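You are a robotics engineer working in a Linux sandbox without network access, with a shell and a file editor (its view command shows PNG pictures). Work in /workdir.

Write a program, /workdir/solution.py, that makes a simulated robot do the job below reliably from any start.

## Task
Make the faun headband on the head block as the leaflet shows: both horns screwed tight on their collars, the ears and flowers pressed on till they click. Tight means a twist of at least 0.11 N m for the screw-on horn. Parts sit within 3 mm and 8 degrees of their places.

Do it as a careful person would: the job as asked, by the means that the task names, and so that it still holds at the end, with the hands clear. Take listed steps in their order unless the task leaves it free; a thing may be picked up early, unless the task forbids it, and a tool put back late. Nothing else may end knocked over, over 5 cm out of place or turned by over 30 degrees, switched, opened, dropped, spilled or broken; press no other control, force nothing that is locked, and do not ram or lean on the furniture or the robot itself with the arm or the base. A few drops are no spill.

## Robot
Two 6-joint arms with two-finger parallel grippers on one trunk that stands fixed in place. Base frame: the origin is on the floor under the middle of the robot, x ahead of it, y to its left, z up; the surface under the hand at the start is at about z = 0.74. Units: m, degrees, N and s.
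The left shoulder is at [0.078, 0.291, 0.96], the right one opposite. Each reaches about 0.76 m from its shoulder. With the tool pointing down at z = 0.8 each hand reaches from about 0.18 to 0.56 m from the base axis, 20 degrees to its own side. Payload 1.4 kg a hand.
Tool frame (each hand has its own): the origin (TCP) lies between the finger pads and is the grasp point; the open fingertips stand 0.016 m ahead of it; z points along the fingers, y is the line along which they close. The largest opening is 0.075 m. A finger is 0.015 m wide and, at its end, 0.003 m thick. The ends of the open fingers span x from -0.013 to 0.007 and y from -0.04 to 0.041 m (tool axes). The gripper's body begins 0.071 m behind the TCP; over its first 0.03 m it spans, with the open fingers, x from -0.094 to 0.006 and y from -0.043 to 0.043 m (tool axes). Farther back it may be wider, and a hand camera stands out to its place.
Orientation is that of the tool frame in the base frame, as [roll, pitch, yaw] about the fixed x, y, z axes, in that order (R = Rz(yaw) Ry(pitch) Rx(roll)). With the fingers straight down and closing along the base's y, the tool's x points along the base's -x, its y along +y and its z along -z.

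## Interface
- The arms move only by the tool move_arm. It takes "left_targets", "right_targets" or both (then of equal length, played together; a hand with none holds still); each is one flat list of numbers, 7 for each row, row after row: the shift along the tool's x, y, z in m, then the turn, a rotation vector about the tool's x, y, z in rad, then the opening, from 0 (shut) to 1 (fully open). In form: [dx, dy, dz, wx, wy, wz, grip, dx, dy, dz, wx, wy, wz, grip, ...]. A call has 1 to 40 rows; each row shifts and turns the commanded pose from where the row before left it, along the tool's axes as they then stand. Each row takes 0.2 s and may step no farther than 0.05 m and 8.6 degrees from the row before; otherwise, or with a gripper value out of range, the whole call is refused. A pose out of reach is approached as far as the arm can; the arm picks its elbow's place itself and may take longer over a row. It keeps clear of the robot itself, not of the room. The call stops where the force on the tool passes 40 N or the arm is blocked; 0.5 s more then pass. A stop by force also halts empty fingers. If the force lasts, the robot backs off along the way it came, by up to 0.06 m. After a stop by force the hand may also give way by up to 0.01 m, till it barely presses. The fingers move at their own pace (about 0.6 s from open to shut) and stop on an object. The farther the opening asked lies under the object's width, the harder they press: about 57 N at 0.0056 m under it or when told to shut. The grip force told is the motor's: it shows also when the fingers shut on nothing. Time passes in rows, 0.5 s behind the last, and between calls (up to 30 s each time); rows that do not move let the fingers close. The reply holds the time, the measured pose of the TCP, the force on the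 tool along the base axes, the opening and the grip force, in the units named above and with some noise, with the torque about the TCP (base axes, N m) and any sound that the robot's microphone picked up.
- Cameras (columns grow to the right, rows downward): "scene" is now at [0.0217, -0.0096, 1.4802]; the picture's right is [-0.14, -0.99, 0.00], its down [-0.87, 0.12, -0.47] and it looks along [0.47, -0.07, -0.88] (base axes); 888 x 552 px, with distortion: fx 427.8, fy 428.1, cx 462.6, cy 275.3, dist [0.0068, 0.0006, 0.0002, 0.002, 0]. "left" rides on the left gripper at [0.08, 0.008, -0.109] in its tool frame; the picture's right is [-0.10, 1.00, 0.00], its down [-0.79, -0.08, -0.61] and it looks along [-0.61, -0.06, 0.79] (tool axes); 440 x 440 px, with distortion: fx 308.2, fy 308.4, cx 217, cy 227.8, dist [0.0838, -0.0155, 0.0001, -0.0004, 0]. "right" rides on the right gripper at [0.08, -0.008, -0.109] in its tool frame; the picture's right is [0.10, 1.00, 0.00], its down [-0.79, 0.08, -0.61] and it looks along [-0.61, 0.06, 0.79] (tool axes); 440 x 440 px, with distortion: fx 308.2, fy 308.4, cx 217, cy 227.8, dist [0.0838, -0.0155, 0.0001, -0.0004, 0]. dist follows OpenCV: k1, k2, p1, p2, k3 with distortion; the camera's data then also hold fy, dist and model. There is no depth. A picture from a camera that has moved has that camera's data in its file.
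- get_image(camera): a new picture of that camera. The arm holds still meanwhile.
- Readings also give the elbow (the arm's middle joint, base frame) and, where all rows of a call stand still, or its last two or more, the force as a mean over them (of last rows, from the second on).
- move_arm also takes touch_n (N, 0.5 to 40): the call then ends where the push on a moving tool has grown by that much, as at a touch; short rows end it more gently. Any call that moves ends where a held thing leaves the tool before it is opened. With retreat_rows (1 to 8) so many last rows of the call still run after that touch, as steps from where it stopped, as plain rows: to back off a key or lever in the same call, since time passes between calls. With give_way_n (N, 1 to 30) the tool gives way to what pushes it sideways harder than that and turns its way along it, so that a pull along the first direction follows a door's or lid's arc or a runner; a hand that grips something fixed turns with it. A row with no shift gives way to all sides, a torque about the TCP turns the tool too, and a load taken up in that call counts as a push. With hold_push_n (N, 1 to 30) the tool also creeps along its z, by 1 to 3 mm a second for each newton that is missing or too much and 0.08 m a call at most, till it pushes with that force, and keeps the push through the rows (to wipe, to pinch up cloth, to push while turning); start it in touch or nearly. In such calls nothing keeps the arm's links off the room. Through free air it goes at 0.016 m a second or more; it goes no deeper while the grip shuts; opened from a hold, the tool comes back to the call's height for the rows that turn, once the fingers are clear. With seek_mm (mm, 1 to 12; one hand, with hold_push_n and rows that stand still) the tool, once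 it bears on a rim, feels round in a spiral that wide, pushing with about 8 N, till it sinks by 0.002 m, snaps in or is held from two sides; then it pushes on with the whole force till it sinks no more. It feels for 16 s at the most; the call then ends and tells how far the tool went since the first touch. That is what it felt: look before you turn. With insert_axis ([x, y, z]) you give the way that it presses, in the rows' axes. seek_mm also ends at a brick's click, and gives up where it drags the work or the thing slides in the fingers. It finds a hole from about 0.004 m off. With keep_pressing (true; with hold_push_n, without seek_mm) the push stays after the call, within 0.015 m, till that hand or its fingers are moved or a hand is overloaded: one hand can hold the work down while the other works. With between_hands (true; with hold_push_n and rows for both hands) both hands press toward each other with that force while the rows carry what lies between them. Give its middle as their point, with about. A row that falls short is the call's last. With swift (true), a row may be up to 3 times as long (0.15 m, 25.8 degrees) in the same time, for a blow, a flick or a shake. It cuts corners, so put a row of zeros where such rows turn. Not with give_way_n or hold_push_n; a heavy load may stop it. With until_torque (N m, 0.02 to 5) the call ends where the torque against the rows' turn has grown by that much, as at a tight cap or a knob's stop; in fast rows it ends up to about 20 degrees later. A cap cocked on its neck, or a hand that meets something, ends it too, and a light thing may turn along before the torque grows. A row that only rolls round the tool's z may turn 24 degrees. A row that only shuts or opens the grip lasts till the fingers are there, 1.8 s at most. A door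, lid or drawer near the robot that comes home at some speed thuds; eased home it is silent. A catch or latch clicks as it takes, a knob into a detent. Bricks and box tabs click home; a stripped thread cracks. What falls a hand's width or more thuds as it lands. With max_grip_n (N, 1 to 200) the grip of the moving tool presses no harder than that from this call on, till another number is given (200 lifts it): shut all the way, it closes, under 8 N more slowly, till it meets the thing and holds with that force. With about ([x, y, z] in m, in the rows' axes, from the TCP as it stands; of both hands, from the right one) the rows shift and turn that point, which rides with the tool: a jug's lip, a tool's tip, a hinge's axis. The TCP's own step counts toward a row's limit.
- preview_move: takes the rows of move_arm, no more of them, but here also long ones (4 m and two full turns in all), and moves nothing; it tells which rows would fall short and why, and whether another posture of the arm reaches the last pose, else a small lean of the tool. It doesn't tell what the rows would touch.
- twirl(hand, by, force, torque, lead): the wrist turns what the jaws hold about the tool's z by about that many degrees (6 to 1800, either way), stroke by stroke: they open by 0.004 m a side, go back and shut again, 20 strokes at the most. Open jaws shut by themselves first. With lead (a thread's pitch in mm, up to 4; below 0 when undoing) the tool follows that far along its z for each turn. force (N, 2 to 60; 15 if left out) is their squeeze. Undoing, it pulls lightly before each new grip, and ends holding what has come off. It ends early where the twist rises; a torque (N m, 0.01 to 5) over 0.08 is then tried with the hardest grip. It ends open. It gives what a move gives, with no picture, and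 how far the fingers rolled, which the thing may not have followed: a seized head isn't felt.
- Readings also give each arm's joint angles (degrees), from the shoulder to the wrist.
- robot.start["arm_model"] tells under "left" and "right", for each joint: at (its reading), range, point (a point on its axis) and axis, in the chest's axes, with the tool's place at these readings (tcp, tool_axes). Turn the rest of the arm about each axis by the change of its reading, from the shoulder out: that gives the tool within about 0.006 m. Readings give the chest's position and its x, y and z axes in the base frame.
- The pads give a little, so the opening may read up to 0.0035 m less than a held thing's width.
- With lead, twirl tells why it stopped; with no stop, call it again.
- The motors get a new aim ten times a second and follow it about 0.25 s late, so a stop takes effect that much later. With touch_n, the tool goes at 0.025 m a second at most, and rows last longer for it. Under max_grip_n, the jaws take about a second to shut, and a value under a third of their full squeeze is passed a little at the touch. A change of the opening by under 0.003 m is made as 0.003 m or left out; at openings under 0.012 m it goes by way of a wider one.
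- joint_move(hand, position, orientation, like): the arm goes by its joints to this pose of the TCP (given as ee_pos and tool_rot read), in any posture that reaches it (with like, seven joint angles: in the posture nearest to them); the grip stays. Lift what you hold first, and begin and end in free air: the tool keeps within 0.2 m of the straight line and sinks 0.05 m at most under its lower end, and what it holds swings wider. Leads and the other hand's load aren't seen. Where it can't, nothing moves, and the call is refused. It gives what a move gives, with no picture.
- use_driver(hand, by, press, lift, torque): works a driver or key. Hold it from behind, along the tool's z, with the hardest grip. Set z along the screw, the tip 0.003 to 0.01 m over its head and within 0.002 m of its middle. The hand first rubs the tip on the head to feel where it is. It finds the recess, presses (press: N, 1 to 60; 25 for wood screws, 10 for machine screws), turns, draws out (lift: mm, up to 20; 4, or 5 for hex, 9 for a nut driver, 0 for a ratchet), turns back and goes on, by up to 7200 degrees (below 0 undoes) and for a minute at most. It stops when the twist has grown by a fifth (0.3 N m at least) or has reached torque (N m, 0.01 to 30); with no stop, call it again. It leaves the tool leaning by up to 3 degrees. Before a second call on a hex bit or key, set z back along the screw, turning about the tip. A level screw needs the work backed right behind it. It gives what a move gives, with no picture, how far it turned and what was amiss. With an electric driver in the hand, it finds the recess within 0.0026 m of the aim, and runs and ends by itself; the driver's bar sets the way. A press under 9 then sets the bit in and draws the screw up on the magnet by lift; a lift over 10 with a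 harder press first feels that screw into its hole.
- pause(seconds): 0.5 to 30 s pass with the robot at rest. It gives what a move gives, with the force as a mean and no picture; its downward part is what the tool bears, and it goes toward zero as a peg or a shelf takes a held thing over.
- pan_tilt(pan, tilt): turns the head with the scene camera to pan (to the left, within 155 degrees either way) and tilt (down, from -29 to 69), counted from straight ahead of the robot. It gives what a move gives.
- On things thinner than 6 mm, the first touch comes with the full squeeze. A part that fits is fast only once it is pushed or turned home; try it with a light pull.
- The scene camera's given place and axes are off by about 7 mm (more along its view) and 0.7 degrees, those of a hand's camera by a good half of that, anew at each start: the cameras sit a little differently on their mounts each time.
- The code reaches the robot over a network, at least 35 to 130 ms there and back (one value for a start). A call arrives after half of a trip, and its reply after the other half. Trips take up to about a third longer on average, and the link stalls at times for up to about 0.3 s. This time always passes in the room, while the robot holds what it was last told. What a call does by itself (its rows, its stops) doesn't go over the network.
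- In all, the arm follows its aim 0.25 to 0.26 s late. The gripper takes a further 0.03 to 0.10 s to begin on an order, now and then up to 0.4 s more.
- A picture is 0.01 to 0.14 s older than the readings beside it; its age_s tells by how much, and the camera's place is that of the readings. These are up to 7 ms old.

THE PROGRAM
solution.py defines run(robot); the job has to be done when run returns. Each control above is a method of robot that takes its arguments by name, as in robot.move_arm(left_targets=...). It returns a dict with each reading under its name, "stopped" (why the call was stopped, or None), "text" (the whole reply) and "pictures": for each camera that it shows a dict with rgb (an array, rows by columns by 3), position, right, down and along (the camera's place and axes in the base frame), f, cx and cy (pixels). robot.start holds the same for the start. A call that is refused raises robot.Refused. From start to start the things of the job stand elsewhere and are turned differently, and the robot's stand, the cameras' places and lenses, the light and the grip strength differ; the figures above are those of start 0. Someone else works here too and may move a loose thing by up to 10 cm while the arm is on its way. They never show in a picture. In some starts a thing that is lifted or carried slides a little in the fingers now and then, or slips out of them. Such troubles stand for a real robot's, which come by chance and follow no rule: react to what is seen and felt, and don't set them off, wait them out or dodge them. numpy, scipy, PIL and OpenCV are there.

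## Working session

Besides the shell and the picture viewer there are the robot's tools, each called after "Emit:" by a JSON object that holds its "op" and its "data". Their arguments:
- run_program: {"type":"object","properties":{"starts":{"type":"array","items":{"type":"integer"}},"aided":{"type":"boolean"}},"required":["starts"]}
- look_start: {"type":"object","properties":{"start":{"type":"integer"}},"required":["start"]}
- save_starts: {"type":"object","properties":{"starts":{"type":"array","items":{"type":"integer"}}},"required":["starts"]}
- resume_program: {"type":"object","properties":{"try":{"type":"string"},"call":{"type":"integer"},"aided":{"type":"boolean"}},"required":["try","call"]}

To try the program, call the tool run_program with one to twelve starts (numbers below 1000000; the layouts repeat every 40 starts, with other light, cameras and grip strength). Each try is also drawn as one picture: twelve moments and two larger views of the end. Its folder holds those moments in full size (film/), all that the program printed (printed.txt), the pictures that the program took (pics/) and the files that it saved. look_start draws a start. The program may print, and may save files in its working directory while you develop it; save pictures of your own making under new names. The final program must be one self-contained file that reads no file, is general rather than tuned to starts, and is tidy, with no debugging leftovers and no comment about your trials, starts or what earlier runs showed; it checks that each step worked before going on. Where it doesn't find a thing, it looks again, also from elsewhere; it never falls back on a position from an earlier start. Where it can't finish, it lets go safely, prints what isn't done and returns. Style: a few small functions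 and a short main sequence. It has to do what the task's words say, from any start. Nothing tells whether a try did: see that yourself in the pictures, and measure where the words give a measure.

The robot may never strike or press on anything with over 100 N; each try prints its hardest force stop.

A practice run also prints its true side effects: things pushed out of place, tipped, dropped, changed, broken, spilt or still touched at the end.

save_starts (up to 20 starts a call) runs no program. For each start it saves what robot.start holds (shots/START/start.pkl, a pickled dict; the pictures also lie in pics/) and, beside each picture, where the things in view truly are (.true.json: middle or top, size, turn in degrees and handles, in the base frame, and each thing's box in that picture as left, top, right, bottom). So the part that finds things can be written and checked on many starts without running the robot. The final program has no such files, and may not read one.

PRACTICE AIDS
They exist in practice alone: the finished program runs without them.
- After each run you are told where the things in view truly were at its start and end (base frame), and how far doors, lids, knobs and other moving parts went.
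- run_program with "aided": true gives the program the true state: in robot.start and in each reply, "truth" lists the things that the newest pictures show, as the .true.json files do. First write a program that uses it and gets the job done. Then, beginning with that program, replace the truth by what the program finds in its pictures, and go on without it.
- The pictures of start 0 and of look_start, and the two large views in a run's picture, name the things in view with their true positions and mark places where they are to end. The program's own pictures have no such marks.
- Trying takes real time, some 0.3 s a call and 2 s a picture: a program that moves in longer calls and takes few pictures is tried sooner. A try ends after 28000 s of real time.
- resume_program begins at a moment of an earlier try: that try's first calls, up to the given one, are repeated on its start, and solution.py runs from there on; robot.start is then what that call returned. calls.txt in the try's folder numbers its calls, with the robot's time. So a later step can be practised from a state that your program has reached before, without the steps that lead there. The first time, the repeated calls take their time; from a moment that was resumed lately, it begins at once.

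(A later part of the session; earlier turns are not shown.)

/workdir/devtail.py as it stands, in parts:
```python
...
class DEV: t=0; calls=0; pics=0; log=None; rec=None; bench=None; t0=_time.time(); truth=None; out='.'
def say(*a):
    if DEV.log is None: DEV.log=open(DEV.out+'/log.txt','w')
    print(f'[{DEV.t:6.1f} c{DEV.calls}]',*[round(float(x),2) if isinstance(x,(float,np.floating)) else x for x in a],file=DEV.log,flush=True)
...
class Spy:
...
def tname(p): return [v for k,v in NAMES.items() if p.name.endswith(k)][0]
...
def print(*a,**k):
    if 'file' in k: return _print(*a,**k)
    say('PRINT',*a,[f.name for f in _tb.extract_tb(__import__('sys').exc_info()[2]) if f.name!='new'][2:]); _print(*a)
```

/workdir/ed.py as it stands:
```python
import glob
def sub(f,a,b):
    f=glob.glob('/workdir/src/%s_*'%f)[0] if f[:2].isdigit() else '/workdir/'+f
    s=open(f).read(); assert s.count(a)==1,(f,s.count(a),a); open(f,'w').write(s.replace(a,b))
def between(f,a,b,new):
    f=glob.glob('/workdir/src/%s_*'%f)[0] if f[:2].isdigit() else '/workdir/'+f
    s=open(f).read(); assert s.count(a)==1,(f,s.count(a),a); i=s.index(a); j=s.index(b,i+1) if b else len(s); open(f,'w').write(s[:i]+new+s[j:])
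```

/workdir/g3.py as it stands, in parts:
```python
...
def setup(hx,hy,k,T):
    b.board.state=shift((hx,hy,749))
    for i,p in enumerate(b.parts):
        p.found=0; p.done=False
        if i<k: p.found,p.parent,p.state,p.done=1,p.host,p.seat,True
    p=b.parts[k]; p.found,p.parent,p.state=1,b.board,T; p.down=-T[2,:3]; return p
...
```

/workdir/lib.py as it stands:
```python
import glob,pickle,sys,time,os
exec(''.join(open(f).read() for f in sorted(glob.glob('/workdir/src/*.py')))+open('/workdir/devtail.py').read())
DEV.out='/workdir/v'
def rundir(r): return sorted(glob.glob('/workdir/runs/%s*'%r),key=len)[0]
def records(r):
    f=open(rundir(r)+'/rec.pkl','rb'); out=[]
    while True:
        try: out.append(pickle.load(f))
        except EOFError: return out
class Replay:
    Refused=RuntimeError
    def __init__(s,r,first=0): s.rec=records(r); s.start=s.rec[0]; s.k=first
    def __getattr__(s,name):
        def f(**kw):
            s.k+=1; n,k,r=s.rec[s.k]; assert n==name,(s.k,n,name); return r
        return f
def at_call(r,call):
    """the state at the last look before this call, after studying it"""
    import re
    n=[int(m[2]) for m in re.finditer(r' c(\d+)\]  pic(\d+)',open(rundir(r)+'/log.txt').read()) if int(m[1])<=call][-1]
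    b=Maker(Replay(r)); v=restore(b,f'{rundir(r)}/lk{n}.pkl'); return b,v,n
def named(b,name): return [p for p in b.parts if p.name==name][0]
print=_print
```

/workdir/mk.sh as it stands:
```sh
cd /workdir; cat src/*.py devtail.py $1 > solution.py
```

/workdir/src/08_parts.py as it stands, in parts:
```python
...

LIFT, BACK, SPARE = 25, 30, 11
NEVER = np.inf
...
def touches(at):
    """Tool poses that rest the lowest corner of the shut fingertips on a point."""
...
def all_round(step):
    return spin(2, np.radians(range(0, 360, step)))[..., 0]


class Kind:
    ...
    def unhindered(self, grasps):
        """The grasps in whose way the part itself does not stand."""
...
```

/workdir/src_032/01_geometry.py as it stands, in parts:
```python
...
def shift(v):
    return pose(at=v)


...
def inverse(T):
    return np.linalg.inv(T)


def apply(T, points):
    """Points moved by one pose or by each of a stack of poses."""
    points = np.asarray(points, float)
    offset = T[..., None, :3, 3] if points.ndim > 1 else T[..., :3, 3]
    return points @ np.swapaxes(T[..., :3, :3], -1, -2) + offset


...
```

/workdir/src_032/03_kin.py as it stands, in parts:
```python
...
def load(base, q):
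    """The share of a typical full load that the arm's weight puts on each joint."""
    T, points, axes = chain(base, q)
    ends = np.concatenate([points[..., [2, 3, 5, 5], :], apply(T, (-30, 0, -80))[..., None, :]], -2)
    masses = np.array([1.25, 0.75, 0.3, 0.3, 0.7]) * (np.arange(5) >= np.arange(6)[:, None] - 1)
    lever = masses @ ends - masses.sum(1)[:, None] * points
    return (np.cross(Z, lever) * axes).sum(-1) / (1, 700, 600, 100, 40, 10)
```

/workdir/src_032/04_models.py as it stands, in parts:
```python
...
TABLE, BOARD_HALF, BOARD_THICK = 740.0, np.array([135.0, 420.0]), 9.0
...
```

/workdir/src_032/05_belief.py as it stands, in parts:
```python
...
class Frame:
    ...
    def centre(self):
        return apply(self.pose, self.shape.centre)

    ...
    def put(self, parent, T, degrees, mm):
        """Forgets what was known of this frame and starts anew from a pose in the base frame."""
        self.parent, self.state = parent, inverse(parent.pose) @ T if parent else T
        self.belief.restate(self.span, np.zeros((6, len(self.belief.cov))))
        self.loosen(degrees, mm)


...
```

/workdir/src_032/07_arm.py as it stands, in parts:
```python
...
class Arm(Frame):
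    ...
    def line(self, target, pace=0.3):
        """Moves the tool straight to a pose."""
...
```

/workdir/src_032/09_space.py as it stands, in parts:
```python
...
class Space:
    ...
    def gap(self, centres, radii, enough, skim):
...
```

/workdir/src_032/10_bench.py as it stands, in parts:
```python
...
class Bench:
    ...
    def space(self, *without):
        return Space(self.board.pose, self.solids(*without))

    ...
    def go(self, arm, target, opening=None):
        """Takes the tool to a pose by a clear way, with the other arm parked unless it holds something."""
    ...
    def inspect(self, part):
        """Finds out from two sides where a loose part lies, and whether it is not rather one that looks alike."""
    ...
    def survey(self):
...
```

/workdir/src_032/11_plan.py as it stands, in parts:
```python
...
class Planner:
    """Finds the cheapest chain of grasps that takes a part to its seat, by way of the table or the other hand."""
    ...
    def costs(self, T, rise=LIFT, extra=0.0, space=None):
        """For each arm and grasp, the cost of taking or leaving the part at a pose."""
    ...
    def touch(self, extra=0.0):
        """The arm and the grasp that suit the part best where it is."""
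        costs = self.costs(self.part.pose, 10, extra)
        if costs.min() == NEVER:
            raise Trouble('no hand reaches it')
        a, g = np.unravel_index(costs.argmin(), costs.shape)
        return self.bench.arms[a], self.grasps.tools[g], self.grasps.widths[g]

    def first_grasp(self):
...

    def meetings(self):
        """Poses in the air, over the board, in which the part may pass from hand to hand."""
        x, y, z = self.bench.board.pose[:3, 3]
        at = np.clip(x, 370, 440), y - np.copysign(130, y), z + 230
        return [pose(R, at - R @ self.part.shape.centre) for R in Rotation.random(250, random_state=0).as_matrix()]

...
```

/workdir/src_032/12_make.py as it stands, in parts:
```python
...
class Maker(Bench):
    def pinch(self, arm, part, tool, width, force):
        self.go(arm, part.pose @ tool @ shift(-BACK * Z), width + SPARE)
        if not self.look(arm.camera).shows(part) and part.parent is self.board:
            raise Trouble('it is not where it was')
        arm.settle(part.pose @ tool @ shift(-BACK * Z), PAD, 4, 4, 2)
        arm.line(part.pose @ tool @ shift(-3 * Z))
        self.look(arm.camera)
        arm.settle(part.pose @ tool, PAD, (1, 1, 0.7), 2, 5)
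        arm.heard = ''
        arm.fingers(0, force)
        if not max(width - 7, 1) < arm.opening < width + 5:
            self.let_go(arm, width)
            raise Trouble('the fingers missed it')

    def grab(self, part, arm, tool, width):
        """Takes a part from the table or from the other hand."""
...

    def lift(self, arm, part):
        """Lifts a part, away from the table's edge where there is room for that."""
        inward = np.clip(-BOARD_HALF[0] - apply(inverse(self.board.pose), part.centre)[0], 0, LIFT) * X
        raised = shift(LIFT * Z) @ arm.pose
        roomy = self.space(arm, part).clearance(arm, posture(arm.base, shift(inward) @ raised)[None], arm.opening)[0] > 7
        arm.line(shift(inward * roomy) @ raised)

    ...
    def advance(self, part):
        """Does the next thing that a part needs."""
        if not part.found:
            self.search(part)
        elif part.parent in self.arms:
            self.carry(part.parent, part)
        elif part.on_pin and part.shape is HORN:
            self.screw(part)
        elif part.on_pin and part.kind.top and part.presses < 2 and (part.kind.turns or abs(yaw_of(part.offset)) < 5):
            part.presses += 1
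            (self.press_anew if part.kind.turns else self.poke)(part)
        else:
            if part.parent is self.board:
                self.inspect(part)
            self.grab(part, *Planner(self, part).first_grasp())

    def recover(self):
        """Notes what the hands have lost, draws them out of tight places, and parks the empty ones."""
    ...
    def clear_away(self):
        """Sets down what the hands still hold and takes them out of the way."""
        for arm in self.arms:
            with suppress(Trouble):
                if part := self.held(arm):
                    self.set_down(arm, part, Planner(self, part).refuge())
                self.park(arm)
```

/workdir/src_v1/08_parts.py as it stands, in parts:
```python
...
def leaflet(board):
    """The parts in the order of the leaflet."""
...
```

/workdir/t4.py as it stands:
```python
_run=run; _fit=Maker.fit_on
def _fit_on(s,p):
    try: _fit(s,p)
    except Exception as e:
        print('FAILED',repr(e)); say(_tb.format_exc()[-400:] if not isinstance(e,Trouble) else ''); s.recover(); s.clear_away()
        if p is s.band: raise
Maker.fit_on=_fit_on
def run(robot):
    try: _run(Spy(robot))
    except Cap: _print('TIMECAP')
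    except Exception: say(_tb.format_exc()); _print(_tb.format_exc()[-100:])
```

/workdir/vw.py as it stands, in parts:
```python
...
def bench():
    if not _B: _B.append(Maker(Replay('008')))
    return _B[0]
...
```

```bash
cd /workdir && export OMP_NUM_THREADS=1 && python - <<'E'
from ed import *
sub('08',"LIFT, BACK, SPARE = 25, 30, 11","LIFT, BACK, SPARE, SHOVE = 25, 30, 11, 40")
sub('11',"""    def meetings(self):""","""    def shoves(self):
        \"\"\"The ways to push the part along the table with the shut fingertips: cost, arm, tool pose and direction.\"\"\"
        part, board = self.part, self.bench.board.pose
        skin = apply(part.pose, part.shape.skin) - part.centre
        for way in all_round(45) @ board[:3, :3].T:
            end = part.centre + SHOVE * way
            at, in_line = abs(apply(inverse(board), end)[:2]), skin[abs(skin @ np.cross(way, Z)) < 10]
            if (at > BOARD_HALF + (30, 90)).any() or self.space.gap([skin + end + 4 * Z], np.zeros(len(skin)), 2, 1)[0] < 1:
                continue
            tips = touches(part.centre + ((in_line @ way).min() - 8) * way - 2 * Z)
            pusher = Planner(self.bench, part, part.kind.unhindered((inverse(part.pose) @ tool, *rest) for tool, *rest in tips))
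            with suppress(Trouble):
                arm, tool, _ = pusher.touch(sum(pusher.costs(shift(far * way) @ part.pose, 10) for far in (SHOVE / 2, SHOVE + 8)))
                yield min(self.costs(shift(SHOVE * way) @ part.pose).min(), 30) - np.linalg.norm(at) / 30, arm, tool, way

    def meetings(self):""")
sub('12',"""    def pinch(self, arm, part, tool, width, force):
        self.go(arm, part.pose @ tool @ shift(-BACK * Z), width + SPARE)
""","""    def approach(self, arm, part, tool, opening):
        self.go(arm, part.pose @ tool @ shift(-BACK * Z), opening)
""")
sub('12',"""(1, 1, 0.7), 2, 5)
        arm.heard = ''
""","""(1, 1, 0.7), 2, 5)

    def pinch(self, arm, part, tool, width, force):
        self.approach(arm, part, tool, width + SPARE)
        arm.heard = ''
""")
sub('12',"""    def lift(self, arm, part):""","""    def pick_up(self, part):
        \"\"\"Takes a part that lies about, or else pushes it to a roomier place.\"\"\"
        self.inspect(part)
        try:
            grasp = Planner(self, part).first_grasp()
        except Trouble:
            if shoves := list(Planner(self, part).shoves()):
                self.shove(part, *min(shoves, key=lambda shove: shove[0])[1:])
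            raise
        self.grab(part, *grasp)

    def shove(self, part, arm, tool, way):
        self.approach(arm, part, tool, 0)
        arm.line(shift((SHOVE + 8) * way) @ arm.pose, 0.1)
        part.put(self.board, shift(SHOVE * way) @ part.pose, 10, 5)
        arm.line(shift(5 * Z - 5 * way) @ arm.pose @ shift(-BACK * Z))

    def lift(self, arm, part):""")
sub('12',"""        else:
            if part.parent is self.board:
                self.inspect(part)
            self.grab(part, *Planner(self, part).first_grasp())
""","""        elif part.parent is self.board:
            self.pick_up(part)
        else:
            self.grab(part, *Planner(self, part).first_grasp())
""")
E
cat > t7.py <<'E'
def true_at(p):
    ts=[t for t in DEV.truth or [] if t['name']==tname(p)]
    t=min(ts,key=lambda t:np.linalg.norm(1000*np.array(t['centre'])-p.centre),default=None)
    return t and (*np.round(1000*np.array(t['centre'])).astype(int).tolist(),t['yaw'])
def run(robot):
    b=Maker(Spy(robot)); b.survey(); DEV.cap=22
    ps=sorted([p for p in b.parts[1:] if p.found],key=lambda p:-abs(apply(p.state,p.shape.centre)[0])-40*(p.noun in('horn','ear')))[:4]
    try:
      for p in ps:
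        try:
            b.inspect(p); t0=true_at(p); c=_time.process_time(); sh=list(Planner(b,p).shoves()); say('SHOVES',[(round(s[0],1),s[3][:2].round(1)) for s in sh],_time.process_time()-c)
            if not sh: print(p.name,t0,'none'); continue
            s=min(sh,key=lambda s:s[0]); b.shove(p,*s[1:])
            try: b.inspect(p)
            finally: print(p.name,t0,s[3][:2].round(1),true_at(p),p.found>0)
        except Exception as e: print(p.name,repr(e)); say(_tb.format_exc()); b.recover()
      b.clear_away()
    except Cap: pass
E
cat > g7.py <<'E'
from g3 import *
res={}
for case,lf,x in pickle.load(open(f'v/hard{sys.argv[1]}.pkl','rb'))[::3]:
    b.leaflet.state=lf; p=setup(*case); t=time.time(); sh=list(Planner(b,p).shoves())
    res.setdefault((case[0],p.noun if case[2]<7 else 'flower'),[]).append(f'{p.centre[1]-case[1]:.0f}:'+','.join(f'{np.degrees(np.arctan2(s[3][1],s[3][0])):.0f}({s[0]:.0f})' for s in sorted(sh,key=lambda s:s[0])))
for k,v in res.items(): print(*k,*v)
print(time.time()-t)
E
python g7.py 330 > v/g3a.txt & python g7.py 480 > v/g3b.txt; wait; cat v/g3a.txt v/g3b.txt; cat src/01_geometry.py | sed -n 1,60p
```

```text
"""Makes the faun headband on the head block. Lengths are in millimetres, forces in newtons.

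Outlines of solid models are fitted to the pictures. One Kalman filter holds the poses of all things together
with the errors of arms and cameras, so each picture also calibrates the robot.
"""
import copy
import itertools
from collections import namedtuple
from contextlib import suppress
from functools import cached_property, lru_cache

import cv2
import numpy as np
from scipy.linalg import block_diag
from scipy.ndimage import gaussian_filter1d
from scipy.spatial import ConvexHull, cKDTree
from scipy.spatial.transform import Rotation

X, Y, Z = np.eye(3)


class Trouble(Exception):
    """A step did not go as planned."""


# ---------------------------------------------------------------- poses

def unit(v):
    v = np.asarray(v, float)
    return v / np.maximum(np.linalg.norm(v, axis=-1, keepdims=True), 1e-12)


def pose(axes=None, at=(0, 0, 0)):
    T = np.eye(4)
    if axes is not None:
        T[:3, :3] = axes
    T[:3, 3] = at
    return T


def shift(v):
    return pose(at=v)


def turn(axis, degrees, about=(0, 0, 0)):
    R = cv2.Rodrigues(unit(axis) * np.radians(degrees))[0]
    return pose(R, about - R @ np.asarray(about, float))


def inverse(T):
    return np.linalg.inv(T)


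def apply(T, points):
    """Points moved by one pose or by each of a stack of poses."""
    points = np.asarray(points, float)
    offset = T[..., None, :3, 3] if points.ndim > 1 else T[..., :3, 3]
    return points @ np.swapaxes(T[..., :3, :3], -1, -2) + offset

Traceback (most recent call last):
  File "/workdir/g7.py", line 4, in <module>
    b.leaflet.state=lf; p=setup(*case); t=time.time(); sh=list(Planner(b,p).shoves())
                                                          ~~~~^^^^^^^^^^^^^^^^^^^^^^^
  File "<string>", line 1627, in shoves
  File "<string>", line 1220, in gap
TypeError: list indices must be integers or slices, not tuple
Traceback (most recent call last):
  File "/workdir/g7.py", line 4, in <module>
    b.leaflet.state=lf; p=setup(*case); t=time.time(); sh=list(Planner(b,p).shoves())
                                                          ~~~~^^^^^^^^^^^^^^^^^^^^^^^
  File "<string>", line 1627, in shoves
  File "<string>", line 1220, in gap
TypeError: list indices must be integers or slices, not tuple
```

```bash
cd /workdir && export OMP_NUM_THREADS=1 && python - <<'E'
from ed import *
sub('11',"self.space.gap([skin + end + 4 * Z], ","self.space.gap(skin[None] + end + 4 * Z, ")
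E
python g7.py 330 > v/g3a.txt & python g7.py 480 > v/g3b.txt; wait; cat v/g3a.txt v/g3b.txt
```

```text
330 collar -0: 0: -40:
330 horn -0: -0: -40: -80: 80: 120: -200: 200: -330:
330 ear 0: -0: 40: 80: -120:90(24)
330 flower -0: -0: 40: 40:
380 horn 0:90(25),-90(25) -40:-90(24),90(25) 40:135(24),-135(25),90(25),-90(25) -80:-90(23),90(25)
0.7462692260742188
480 collar 0:
480 horn 0: 40:-45(25),90(25),-90(26) 40:-45(25),90(25),-90(26) -120:
480 ear 0: 0: 40: -80:90(25) -200:-90(21),90(23)
530 collar 0: 0: -40:
530 horn -0: 0: -40: 40: 200:
530 ear 0: -0: -40: 40: 80:90(24),-45(25),-90(26) -120:90(25) 330:90(17),-90(19)
530 flower 0: 0: 40:
0.009036064147949219
```

```bash
cd /workdir && export OMP_NUM_THREADS=1 && python - <<'E'
from g3 import *
for case,lf,x in pickle.load(open('v/hard330.pkl','rb'))[::3]:
    p=setup(*case)
    if p.noun=='horn' and abs(p.centre[1]-case[1])>100:
        s=apply(p.state,p.shape.skin); print(apply(p.state,p.shape.centre),(s[:,2]+9*(abs(s[:,0])>135)).min())
E
sh mk.sh t7.py
```

```text
[-189.37  120.      2.37] -0.3755234387385329
[-171.52 -200.      3.69] -0.19569297778132722
[-171.52  200.      3.69] -0.19569297778132722
[-171.52 -330.      3.69] -0.19569297778132722
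```

Emit:
{"op": "run_program", "data": {"starts": [5,6,15,23,25,32,34,26], "aided": true}}

```text
start 5: the program ran to its end; ended at 328 s after 133 calls; force stops 0; side effects: none; picture: runs/033_start5/film.png
truly, at the start (base frame, m): vine headband middle [0.414, 0.408, 0.811], turned -16.0 degrees; moss collar middle [0.214, 0.002, 0.754], turned 158.0 degrees; moss collar middle [0.454, 0.061, 0.754], turned 116.0 degrees; screw-on horn middle [0.301, 0.288, 0.761], turned -26.0 degrees; left faun ear middle [0.207, 0.295, 0.753], turned 113.0 degrees; screw-on horn middle [0.365, -0.251, 0.761], turned -1.0 degrees; right faun ear middle [0.427, -0.034, 0.754], turned -45.0 degrees; red rose middle [0.201, -0.317, 0.752], turned -89.0 degrees; white daisy middle [0.346, 0.509, 0.761], turned -88.0 degrees; white daisy middle [0.409, -0.185, 0.761], turned -174.0 degrees; pink rose middle [0.182, 0.459, 0.752], turned -144.0 degrees; pink rose middle [0.279, 0.009, 0.761], turned 60.0 degrees; yellow sunflower middle [0.199, 0.568, 0.752], turned 78.0 degrees; dial thermometer middle [0.438, -0.405, 0.801], turned -90.0 degrees; filling funnel middle [0.438, -0.5, 0.808], turned -90.0 degrees; cup rack middle [0.55, -0.47, 0.783], turned -90.0 degrees
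truly, at the end (base frame, m): vine headband middle [0.414, 0.408, 0.811], turned -16.0 degrees; moss collar middle [0.214, 0.002, 0.754], turned 158.0 degrees; moss collar middle [0.454, 0.061, 0.754], turned 116.0 degrees; screw-on horn middle [0.301, 0.288, 0.761], turned -26.0 degrees; left faun ear middle [0.21, 0.324, 0.753], turned 118.0 degrees; screw-on horn middle [0.365, -0.251, 0.761], turned -1.0 degrees; right faun ear middle [0.442, -0.065, 0.754], turned -67.0 degrees; red rose middle [0.201, -0.317, 0.752], turned -89.0 degrees; white daisy middle [0.346, 0.509, 0.761], turned -88.0 degrees; white daisy middle [0.409, -0.185, 0.761], turned -174.0 degrees; pink rose middle [0.189, 0.501, 0.752], turned -149.0 degrees; pink rose middle [0.279, 0.009, 0.761], turned 60.0 degrees; yellow sunflower middle [0.19, 0.608, 0.752], turned 95.0 degrees; filling funnel middle [0.438, -0.5, 0.808], turned -90.0 degrees; dial thermometer middle [0.438, -0.405, 0.801], turned -90.0 degrees; brown pellet cup middle [0.435, -0.62, 0.779], turned -90.0 degrees
left ear (207, 295, 753, 113.0) [0. 1.] (210, 324, 753, 118.0) True
left pink rose (182, 459, 752, -144.0) [0. 1.] (189, 501, 752, -149.0) True
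right ear (427, -34, 754, -45.0) [ 0.7 -0.7] (442, -65, 754, -67.0) True
sunflower (199, 568, 752, 78.0) [0. 1.] (190, 608, 752, 95.0) True

start 6: the program ran to its end; ended at 336 s after 131 calls; force stops 0; side effects: none; picture: runs/033_start6/film.png
truly, at the start (base frame, m): vine headband middle [0.435, 0.23, 0.815], turned -90.0 degrees; moss collar middle [0.239, -0.232, 0.752], turned 94.0 degrees; moss collar middle [0.524, -0.301, 0.751], turned 154.0 degrees; screw-on horn middle [0.229, -0.129, 0.752], turned -130.0 degrees; left faun ear middle [0.233, 0.072, 0.751], turned -177.0 degrees; screw-on horn middle [0.247, -0.326, 0.761], turned -91.0 degrees; right faun ear middle [0.326, -0.439, 0.753], turned 115.0 degrees; red rose middle [0.25, -0.431, 0.761], turned 6.0 degrees; white daisy middle [0.501, 0.312, 0.761], turned 60.0 degrees; white daisy middle [0.397, -0.14, 0.761], turned 158.0 degrees; pink rose middle [0.257, 0.406, 0.752], turned 161.0 degrees; pink rose middle [0.445, -0.386, 0.761], turned -11.0 degrees; yellow sunflower middle [0.26, -0.007, 0.761], turned -68.0 degrees; head block middle [0.38, -0.025, 0.824], turned -90.0 degrees; headband board middle [0.38, -0.025, 0.754], turned -90.0 degrees; dial thermometer middle [0.488, -0.555, 0.801], turned -90.0 degrees
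truly, at the end (base frame, m): vine headband middle [0.435, 0.23, 0.815], turned -90.0 degrees; moss collar middle [0.239, -0.232, 0.752], turned 94.0 degrees; moss collar middle [0.542, -0.347, 0.745], turned 155.0 degrees; screw-on horn middle [0.213, -0.168, 0.752], turned -152.0 degrees; left faun ear middle [0.229, 0.094, 0.751], turned -176.0 degrees; screw-on horn middle [0.233, -0.369, 0.756], turned 91.0 degrees; right faun ear middle [0.326, -0.439, 0.753], turned 115.0 degrees; red rose middle [0.25, -0.431, 0.761], turned 6.0 degrees; white daisy middle [0.501, 0.312, 0.761], turned 60.0 degrees; white daisy middle [0.397, -0.14, 0.761], turned 158.0 degrees; pink rose middle [0.257, 0.406, 0.752], turned 161.0 degrees; pink rose middle [0.445, -0.386, 0.761], turned -11.0 degrees; yellow sunflower middle [0.26, -0.007, 0.761], turned -69.0 degrees; dial thermometer middle [0.488, -0.555, 0.801], turned -90.0 degrees; filling funnel middle [0.488, -0.65, 0.808], turned -90.0 degrees; brown pellet cup middle [0.485, -0.77, 0.779], turned -90.0 degrees
left horn (229, -129, 752, -130.0) [-0. -1.] (213, -168, 752, -152.0) True
left ear (233, 72, 751, -177.0) [0. 1.] (229, 94, 751, -176.0) True
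right horn (247, -326, 761, -91.0) [-0. -1.] (233, -369, 756, 91.0) True
right collar (524, -301, 751, 154.0) [-0. -1.] (542, -347, 745, 155.0) True

start 15: the program ran to its end; ended at 344 s after 131 calls; force stops 0; side effects: none; picture: runs/033_start15/film.png
truly, at the start (base frame, m): vine headband middle [0.461, 0.263, 0.815], turned 110.0 degrees; moss collar middle [0.257, -0.045, 0.754], turned 80.0 degrees; moss collar middle [0.367, -0.322, 0.754], turned 81.0 degrees; screw-on horn middle [0.497, -0.206, 0.761], turned -56.0 degrees; left faun ear middle [0.288, 0.163, 0.754], turned -8.0 degrees; screw-on horn middle [0.351, -0.558, 0.752], turned 52.0 degrees; right faun ear middle [0.409, -0.428, 0.754], turned 122.0 degrees; red rose middle [0.237, -0.1, 0.752], turned -135.0 degrees; white daisy middle [0.358, 0.296, 0.761], turned -105.0 degrees; white daisy middle [0.26, -0.168, 0.761], turned 86.0 degrees; pink rose middle [0.361, 0.143, 0.761], turned -13.0 degrees; pink rose middle [0.226, -0.395, 0.753], turned 92.0 degrees; yellow sunflower middle [0.229, 0.042, 0.754], turned -77.0 degrees; head block middle [0.38, -0.075, 0.824], turned -90.0 degrees; headband board middle [0.38, -0.075, 0.754], turned -90.0 degrees; headband leaflet middle [0.656, -0.12, 0.873], turned -90.0 degrees
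truly, at the end (base frame, m): vine headband middle [0.461, 0.263, 0.815], turned 110.0 degrees; moss collar middle [0.257, -0.045, 0.754], turned 79.0 degrees; moss collar middle [0.367, -0.322, 0.754], turned 81.0 degrees; screw-on horn middle [0.5, -0.227, 0.762], turned -84.0 degrees; left faun ear middle [0.288, 0.163, 0.754], turned -8.0 degrees; screw-on horn middle [0.351, -0.558, 0.752], turned 52.0 degrees; right faun ear middle [0.409, -0.428, 0.754], turned 122.0 degrees; red rose middle [0.239, -0.143, 0.752], turned -122.0 degrees; white daisy middle [0.358, 0.296, 0.761], turned -105.0 degrees; white daisy middle [0.26, -0.168, 0.761], turned 85.0 degrees; pink rose middle [0.361, 0.143, 0.761], turned -13.0 degrees; pink rose middle [0.227, -0.45, 0.754], turned -79.0 degrees; yellow sunflower middle [0.223, 0.105, 0.754], turned -90.0 degrees; dial thermometer middle [0.488, -0.605, 0.801], turned -90.0 degrees; filling funnel middle [0.488, -0.7, 0.808], turned -90.0 degrees
left horn (497, -206, 761, -56.0) [ 0.7 -0.7] (500, -227, 762, -84.0) True
right pink rose (226, -395, 753, 92.0) [ 0. -1.] (227, -450, 754, -79.0) True
sunflower (229, 42, 754, -77.0) [-0.  1.] (223, 105, 754, -90.0) True
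red rose (237, -100, 752, -135.0) [ 0. -1.] (239, -143, 752, -122.0) True

start 23: the program ran to its end; ended at 293 s after 101 calls; force stops 0; side effects: none; picture: runs/033_start23/film.png
truly, at the start (base frame, m): vine headband middle [0.483, 0.431, 0.811], turned -164.0 degrees; moss collar middle [0.272, -0.045, 0.754], turned -2.0 degrees; moss collar middle [0.247, -0.19, 0.754], turned -117.0 degrees; screw-on horn middle [0.334, -0.157, 0.761], turned 84.0 degrees; left faun ear middle [0.358, 0.25, 0.754], turned -60.0 degrees; screw-on horn middle [0.21, 0.021, 0.752], turned -177.0 degrees; right faun ear middle [0.304, -0.337, 0.754], turned -127.0 degrees; red rose middle [0.419, -0.3, 0.761], turned 68.0 degrees; white daisy middle [0.359, 0.318, 0.761], turned -152.0 degrees; white daisy middle [0.494, 0.096, 0.761], turned -101.0 degrees; pink rose middle [0.532, 0.005, 0.753], turned -97.0 degrees; pink rose middle [0.545, -0.078, 0.753], turned -91.0 degrees; yellow sunflower middle [0.504, 0.327, 0.761], turned 43.0 degrees; dial thermometer middle [0.488, -0.455, 0.801], turned -90.0 degrees; head block middle [0.38, 0.075, 0.824], turned -90.0 degrees; filling funnel middle [0.488, -0.55, 0.808], turned -90.0 degrees
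truly, at the end (base frame, m): vine headband middle [0.483, 0.431, 0.811], turned -164.0 degrees; moss collar middle [0.272, -0.045, 0.754], turned -2.0 degrees; moss collar middle [0.21, -0.197, 0.745], turned -154.0 degrees; screw-on horn middle [0.334, -0.157, 0.761], turned 84.0 degrees; left faun ear middle [0.358, 0.25, 0.754], turned -60.0 degrees; screw-on horn middle [0.21, 0.021, 0.752], turned -177.0 degrees; right faun ear middle [0.304, -0.337, 0.754], turned -127.0 degrees; red rose middle [0.419, -0.3, 0.761], turned 68.0 degrees; white daisy middle [0.359, 0.318, 0.761], turned -152.0 degrees; pink rose middle [0.539, -0.037, 0.754], turned -88.0 degrees; pink rose middle [0.545, -0.078, 0.753], turned -91.0 degrees; yellow sunflower middle [0.504, 0.327, 0.761], turned 42.0 degrees; dial thermometer middle [0.488, -0.455, 0.801], turned -90.0 degrees; filling funnel middle [0.488, -0.55, 0.808], turned -90.0 degrees; brown pellet cup middle [0.485, -0.67, 0.779], turned -90.0 degrees
left horn (210, 21, 752, -177.0) none
right pink rose (545, -78, 753, -91.0) none
left pink rose (532, 5, 753, -97.0) [-0. -1.] (539, -37, 754, -88.0) True
right collar (247, -190, 754, -117.0) [-0.7 -0.7] (210, -197, 745, -154.0) True

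start 25: the program ran to its end; ended at 389 s after 133 calls; force stops 0; side effects: none; picture: runs/033_start25/film.png
truly, at the start (base frame, m): vine headband middle [0.442, 0.277, 0.815], turned -139.0 degrees; moss collar middle [0.403, -0.163, 0.754], turned 65.0 degrees; moss collar middle [0.233, -0.207, 0.75], turned 73.0 degrees; screw-on horn middle [0.268, -0.122, 0.761], turned -96.0 degrees; left faun ear middle [0.256, 0.116, 0.754], turned 80.0 degrees; screw-on horn middle [0.491, -0.053, 0.761], turned 175.0 degrees; right faun ear middle [0.371, -0.346, 0.754], turned 97.0 degrees; red rose middle [0.419, -0.369, 0.761], turned -33.0 degrees; white daisy middle [0.29, 0.344, 0.761], turned 170.0 degrees; white daisy middle [0.484, -0.281, 0.761], turned 40.0 degrees; pink rose middle [0.411, 0.415, 0.761], turned 151.0 degrees; pink rose middle [0.227, -0.032, 0.753], turned -100.0 degrees; yellow sunflower middle [0.23, 0.064, 0.754], turned -108.0 degrees; head block middle [0.38, 0.025, 0.824], turned -90.0 degrees; headband board middle [0.38, 0.025, 0.754], turned -90.0 degrees; dial thermometer middle [0.488, -0.505, 0.801], turned -90.0 degrees
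truly, at the end (base frame, m): vine headband middle [0.442, 0.277, 0.815], turned -139.0 degrees; moss collar middle [0.403, -0.163, 0.754], turned 65.0 degrees; moss collar middle [0.225, -0.248, 0.745], turned 66.0 degrees; screw-on horn middle [0.232, -0.137, 0.761], turned -157.0 degrees; left faun ear middle [0.227, 0.121, 0.747], turned 59.0 degrees; screw-on horn middle [0.491, -0.053, 0.761], turned 175.0 degrees; right faun ear middle [0.371, -0.346, 0.754], turned 97.0 degrees; red rose middle [0.419, -0.369, 0.761], turned -33.0 degrees; white daisy middle [0.29, 0.344, 0.761], turned 170.0 degrees; white daisy middle [0.484, -0.281, 0.761], turned 40.0 degrees; pink rose middle [0.411, 0.415, 0.761], turned 151.0 degrees; pink rose middle [0.225, -0.071, 0.753], turned -100.0 degrees; yellow sunflower middle [0.23, 0.064, 0.754], turned -108.0 degrees; dial thermometer middle [0.488, -0.505, 0.801], turned -90.0 degrees; filling funnel middle [0.488, -0.6, 0.808], turned -90.0 degrees; brown pellet cup middle [0.485, -0.72, 0.779], turned -90.0 degrees
left ear (256, 116, 754, 80.0) [-0.7  0.7] (227, 121, 747, 59.0) True
right pink rose (227, -32, 753, -100.0) [-0. -1.] (225, -71, 753, -100.0) True
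right horn (268, -122, 761, -96.0) [-0.7 -0.7] (232, -137, 761, -157.0) True
right collar (233, -207, 750, 73.0) [-0. -1.] (225, -248, 745, 66.0) True

start 32: the program ran to its end; ended at 321 s after 125 calls; force stops 0; side effects: none; picture: runs/033_start32/film.png
truly, at the start (base frame, m): vine headband middle [0.435, 0.098, 0.815], turned -174.0 degrees; moss collar middle [0.285, -0.134, 0.75], turned -172.0 degrees; moss collar middle [0.384, -0.366, 0.754], turned -123.0 degrees; screw-on horn middle [0.424, -0.226, 0.761], turned -164.0 degrees; left faun ear middle [0.368, 0.26, 0.754], turned 25.0 degrees; screw-on horn middle [0.471, -0.405, 0.761], turned 19.0 degrees; right faun ear middle [0.277, -0.349, 0.747], turned 124.0 degrees; red rose middle [0.573, -0.183, 0.752], turned 32.0 degrees; white daisy middle [0.41, 0.309, 0.761], turned -60.0 degrees; white daisy middle [0.597, -0.09, 0.756], turned 101.0 degrees; pink rose middle [0.285, 0.291, 0.752], turned 130.0 degrees; pink rose middle [0.401, -0.478, 0.761], turned 155.0 degrees; yellow sunflower middle [0.416, 0.181, 0.761], turned 61.0 degrees; head block middle [0.43, -0.075, 0.824], turned -90.0 degrees; headband board middle [0.43, -0.075, 0.754], turned -90.0 degrees
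truly, at the end (base frame, m): vine headband middle [0.435, 0.098, 0.815], turned -174.0 degrees; moss collar middle [0.274, -0.173, 0.745], turned -170.0 degrees; moss collar middle [0.384, -0.366, 0.754], turned -123.0 degrees; screw-on horn middle [0.424, -0.226, 0.761], turned -164.0 degrees; left faun ear middle [0.368, 0.26, 0.754], turned 25.0 degrees; screw-on horn middle [0.471, -0.405, 0.761], turned 19.0 degrees; right faun ear middle [0.27, -0.378, 0.745], turned 120.0 degrees; red rose middle [0.571, -0.223, 0.752], turned 37.0 degrees; white daisy middle [0.41, 0.309, 0.761], turned -60.0 degrees; white daisy middle [0.597, -0.09, 0.756], turned 101.0 degrees; pink rose middle [0.276, 0.335, 0.752], turned 155.0 degrees; pink rose middle [0.401, -0.478, 0.761], turned 155.0 degrees; yellow sunflower middle [0.416, 0.181, 0.761], turned 61.0 degrees; dial thermometer middle [0.538, -0.605, 0.801], turned -90.0 degrees; filling funnel middle [0.538, -0.7, 0.808], turned -90.0 degrees
right ear (277, -349, 747, 124.0) [-0. -1.] (270, -378, 745, 120.0) True
red rose (573, -183, 752, 32.0) [-0. -1.] (571, -223, 752, 37.0) True
left collar (285, -134, 750, -172.0) [-0. -1.] (274, -173, 745, -170.0) True
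left pink rose (285, 291, 752, 130.0) [0. 1.] (276, 335, 752, 155.0) True

start 34: the program ran to its end; ended at 254 s after 95 calls; force stops 0; side effects: none; picture: runs/033_start34/film.png
truly, at the start (base frame, m): vine headband middle [0.548, 0.35, 0.815], turned -104.0 degrees; moss collar middle [0.337, 0.18, 0.751], turned 161.0 degrees; moss collar middle [0.477, 0.012, 0.754], turned 180.0 degrees; screw-on horn middle [0.304, -0.239, 0.752], turned -121.0 degrees; left faun ear middle [0.526, 0.478, 0.754], turned 173.0 degrees; screw-on horn middle [0.345, -0.014, 0.761], turned 107.0 degrees; right faun ear middle [0.499, -0.114, 0.754], turned -98.0 degrees; red rose middle [0.454, -0.064, 0.761], turned -96.0 degrees; white daisy middle [0.332, 0.272, 0.751], turned 27.0 degrees; white daisy middle [0.349, -0.318, 0.752], turned -176.0 degrees; pink rose middle [0.332, 0.354, 0.752], turned -133.0 degrees; pink rose middle [0.526, -0.205, 0.761], turned 52.0 degrees; yellow sunflower middle [0.333, 0.479, 0.752], turned 124.0 degrees; head block middle [0.48, 0.125, 0.824], turned -90.0 degrees; headband board middle [0.48, 0.125, 0.754], turned -90.0 degrees
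truly, at the end (base frame, m): vine headband middle [0.548, 0.35, 0.815], turned -104.0 degrees; moss collar middle [0.337, 0.18, 0.751], turned 161.0 degrees; moss collar middle [0.477, 0.012, 0.754], turned 180.0 degrees; screw-on horn middle [0.304, -0.239, 0.752], turned -121.0 degrees; left faun ear middle [0.526, 0.478, 0.754], turned 173.0 degrees; screw-on horn middle [0.322, -0.037, 0.759], turned 97.0 degrees; right faun ear middle [0.499, -0.114, 0.754], turned -98.0 degrees; red rose middle [0.454, -0.064, 0.761], turned -96.0 degrees; white daisy middle [0.332, 0.272, 0.751], turned 27.0 degrees; white daisy middle [0.349, -0.318, 0.752], turned -176.0 degrees; pink rose middle [0.332, 0.354, 0.752], turned -133.0 degrees; pink rose middle [0.526, -0.205, 0.761], turned 52.0 degrees; yellow sunflower middle [0.33, 0.524, 0.752], turned 141.0 degrees; filling funnel middle [0.588, -0.5, 0.808], turned -90.0 degrees; dial thermometer middle [0.588, -0.405, 0.801], turned -90.0 degrees; brown pellet cup middle [0.585, -0.62, 0.779], turned -90.0 degrees
left daisy Trouble('it is not where it was')
right horn (304, -239, 752, -121.0) none
left horn (345, -14, 761, 107.0) [-0.7 -0.7] (322, -37, 759, 97.0) True
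sunflower (333, 479, 752, 124.0) [0. 1.] (330, 524, 752, 141.0) True

start 26: the program ran to its end; ended at 274 s after 108 calls; force stops 0; side effects: none; picture: runs/033_start26/film.png
truly, at the start (base frame, m): vine headband middle [0.487, 0.432, 0.815], turned -51.0 degrees; moss collar middle [0.296, -0.257, 0.754], turned -53.0 degrees; moss collar middle [0.495, -0.151, 0.754], turned -98.0 degrees; screw-on horn middle [0.596, 0.024, 0.752], turned 100.0 degrees; left faun ear middle [0.278, 0.284, 0.749], turned 49.0 degrees; screw-on horn middle [0.524, -0.223, 0.761], turned 170.0 degrees; right faun ear middle [0.383, -0.236, 0.754], turned -102.0 degrees; red rose middle [0.301, 0.017, 0.761], turned -13.0 degrees; white daisy middle [0.507, 0.243, 0.761], turned 92.0 degrees; white daisy middle [0.345, 0.224, 0.761], turned -78.0 degrees; pink rose middle [0.316, 0.133, 0.761], turned 25.0 degrees; pink rose middle [0.432, -0.045, 0.761], turned -171.0 degrees; yellow sunflower middle [0.286, 0.426, 0.752], turned -65.0 degrees; dial thermometer middle [0.538, -0.455, 0.801], turned -90.0 degrees; filling funnel middle [0.538, -0.55, 0.808], turned -90.0 degrees; head block middle [0.43, 0.075, 0.824], turned -90.0 degrees
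truly, at the end (base frame, m): vine headband middle [0.487, 0.432, 0.815], turned -51.0 degrees; moss collar middle [0.275, -0.27, 0.745], turned -57.0 degrees; moss collar middle [0.495, -0.151, 0.754], turned -98.0 degrees; screw-on horn middle [0.596, 0.024, 0.752], turned 100.0 degrees; left faun ear middle [0.272, 0.304, 0.745], turned 54.0 degrees; screw-on horn middle [0.524, -0.223, 0.761], turned 170.0 degrees; right faun ear middle [0.383, -0.236, 0.754], turned -102.0 degrees; red rose middle [0.301, 0.017, 0.761], turned -13.0 degrees; white daisy middle [0.507, 0.243, 0.761], turned 92.0 degrees; white daisy middle [0.345, 0.224, 0.761], turned -78.0 degrees; pink rose middle [0.316, 0.133, 0.761], turned 25.0 degrees; pink rose middle [0.432, -0.045, 0.761], turned -171.0 degrees; yellow sunflower middle [0.278, 0.47, 0.752], turned -60.0 degrees; dial thermometer middle [0.538, -0.455, 0.801], turned -90.0 degrees; filling funnel middle [0.538, -0.55, 0.808], turned -90.0 degrees; brown pellet cup middle [0.535, -0.67, 0.779], turned -90.0 degrees
left horn (596, 24, 752, 100.0) none
left ear (278, 284, 749, 49.0) [0. 1.] (272, 304, 745, 54.0) True
sunflower (286, 426, 752, -65.0) [0. 1.] (278, 470, 752, -60.0) True
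right collar (296, -257, 754, -53.0) [-0.7 -0.7] (275, -270, 745, -57.0) True
```

```bash
cd /workdir && export OMP_NUM_THREADS=1 && python - <<'E'
from ed import *
import re
s=open('src/11_plan.py').read()
a=s.index("    def shoves(self):"); b=s.index("    def meetings(self):")
s=s[:a]+'''    def shoves(self):
        """The ways to push the part along the table with the shut fingertips: cost, arm, tool pose and direction."""
        part, board = self.part, self.bench.board.pose
        skin = apply(part.pose, part.shape.skin) - part.centre
        for way in all_round(45) @ board[:3, :3].T:
            end, in_line = part.centre + SHOVE * way, skin[abs(skin @ np.cross(way, Z)) < 10]
            now, then = abs(apply(inverse(board), [part.centre, end])[:, :2])
            blocked = self.space.gap(skin[None] + end + 4 * Z, np.zeros(len(skin)), 2, 1)[0] < 1
            if blocked or (then > np.maximum(now + 1, BOARD_HALF)).any():
                continue
            tips = touches(part.centre + ((in_line @ way).min() - 8) * way - 2 * Z)
            pusher = Planner(self.bench, part, part.kind.unhindered((inverse(part.pose) @ tool, *rest) for tool, *rest in tips))
            with suppress(Trouble):
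                arm, tool, _ = pusher.touch(sum(pusher.costs(shift(far * way) @ part.pose, 10) for far in (SHOVE / 2, SHOVE + 8)))
                grasping = min(self.costs(shift(SHOVE * way) @ part.pose).min(), 30)
                yield grasping + np.linalg.norm(then - (0, 230)) / 30, arm, tool, way

'''+s[b:]
open('src/11_plan.py','w').write(s)
E
python g7.py 330 > v/g3a.txt & python g7.py 480 > v/g3b.txt; wait; cat v/g3a.txt v/g3b.txt; (python fake.py 15 7 12 &  python fake.py 6 1 12; wait); sh mk.sh t4.py; cp -r src src_034
```

```text
330 collar -0: 0: -40:
330 horn -0: -0: -40: -80: 80: 120: -200:90(36) 200:90(36),-90(36) -330:90(36),-90(37)
330 ear 0: -0: 40: 80: -120:90(37)
330 flower -0: -0: 40: 40:
380 horn 0:90(38),-90(38) -40:-90(37),90(39) 40:90(37),-90(39) -80:-90(36),90(38)
0.7110710144042969
480 collar 0:
480 horn 0: 40:90(37),-90(39) 40:90(37),-90(39) -120:
480 ear 0: 0: 40: -80:90(38) -200:-90(35),90(35)
530 collar 0: 0: -40:
530 horn -0: 0: -40: 40: 200:
530 ear 0: -0: -40: 40: 80:90(36),-90(38) -120:90(36) 330:-90(35),90(37)
530 flower 0: 0: 40:
0.49550604820251465
pin84 col82 col79 pin150 dai91 dai102 sun229 red98 hor295 | 15 t 791 looks 114 cpu 80
hor239 ear206 ear198 pin95 pin92 dai90 dai93 sun100 red96 | 6 t 1702 looks 234 cpu 238
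```

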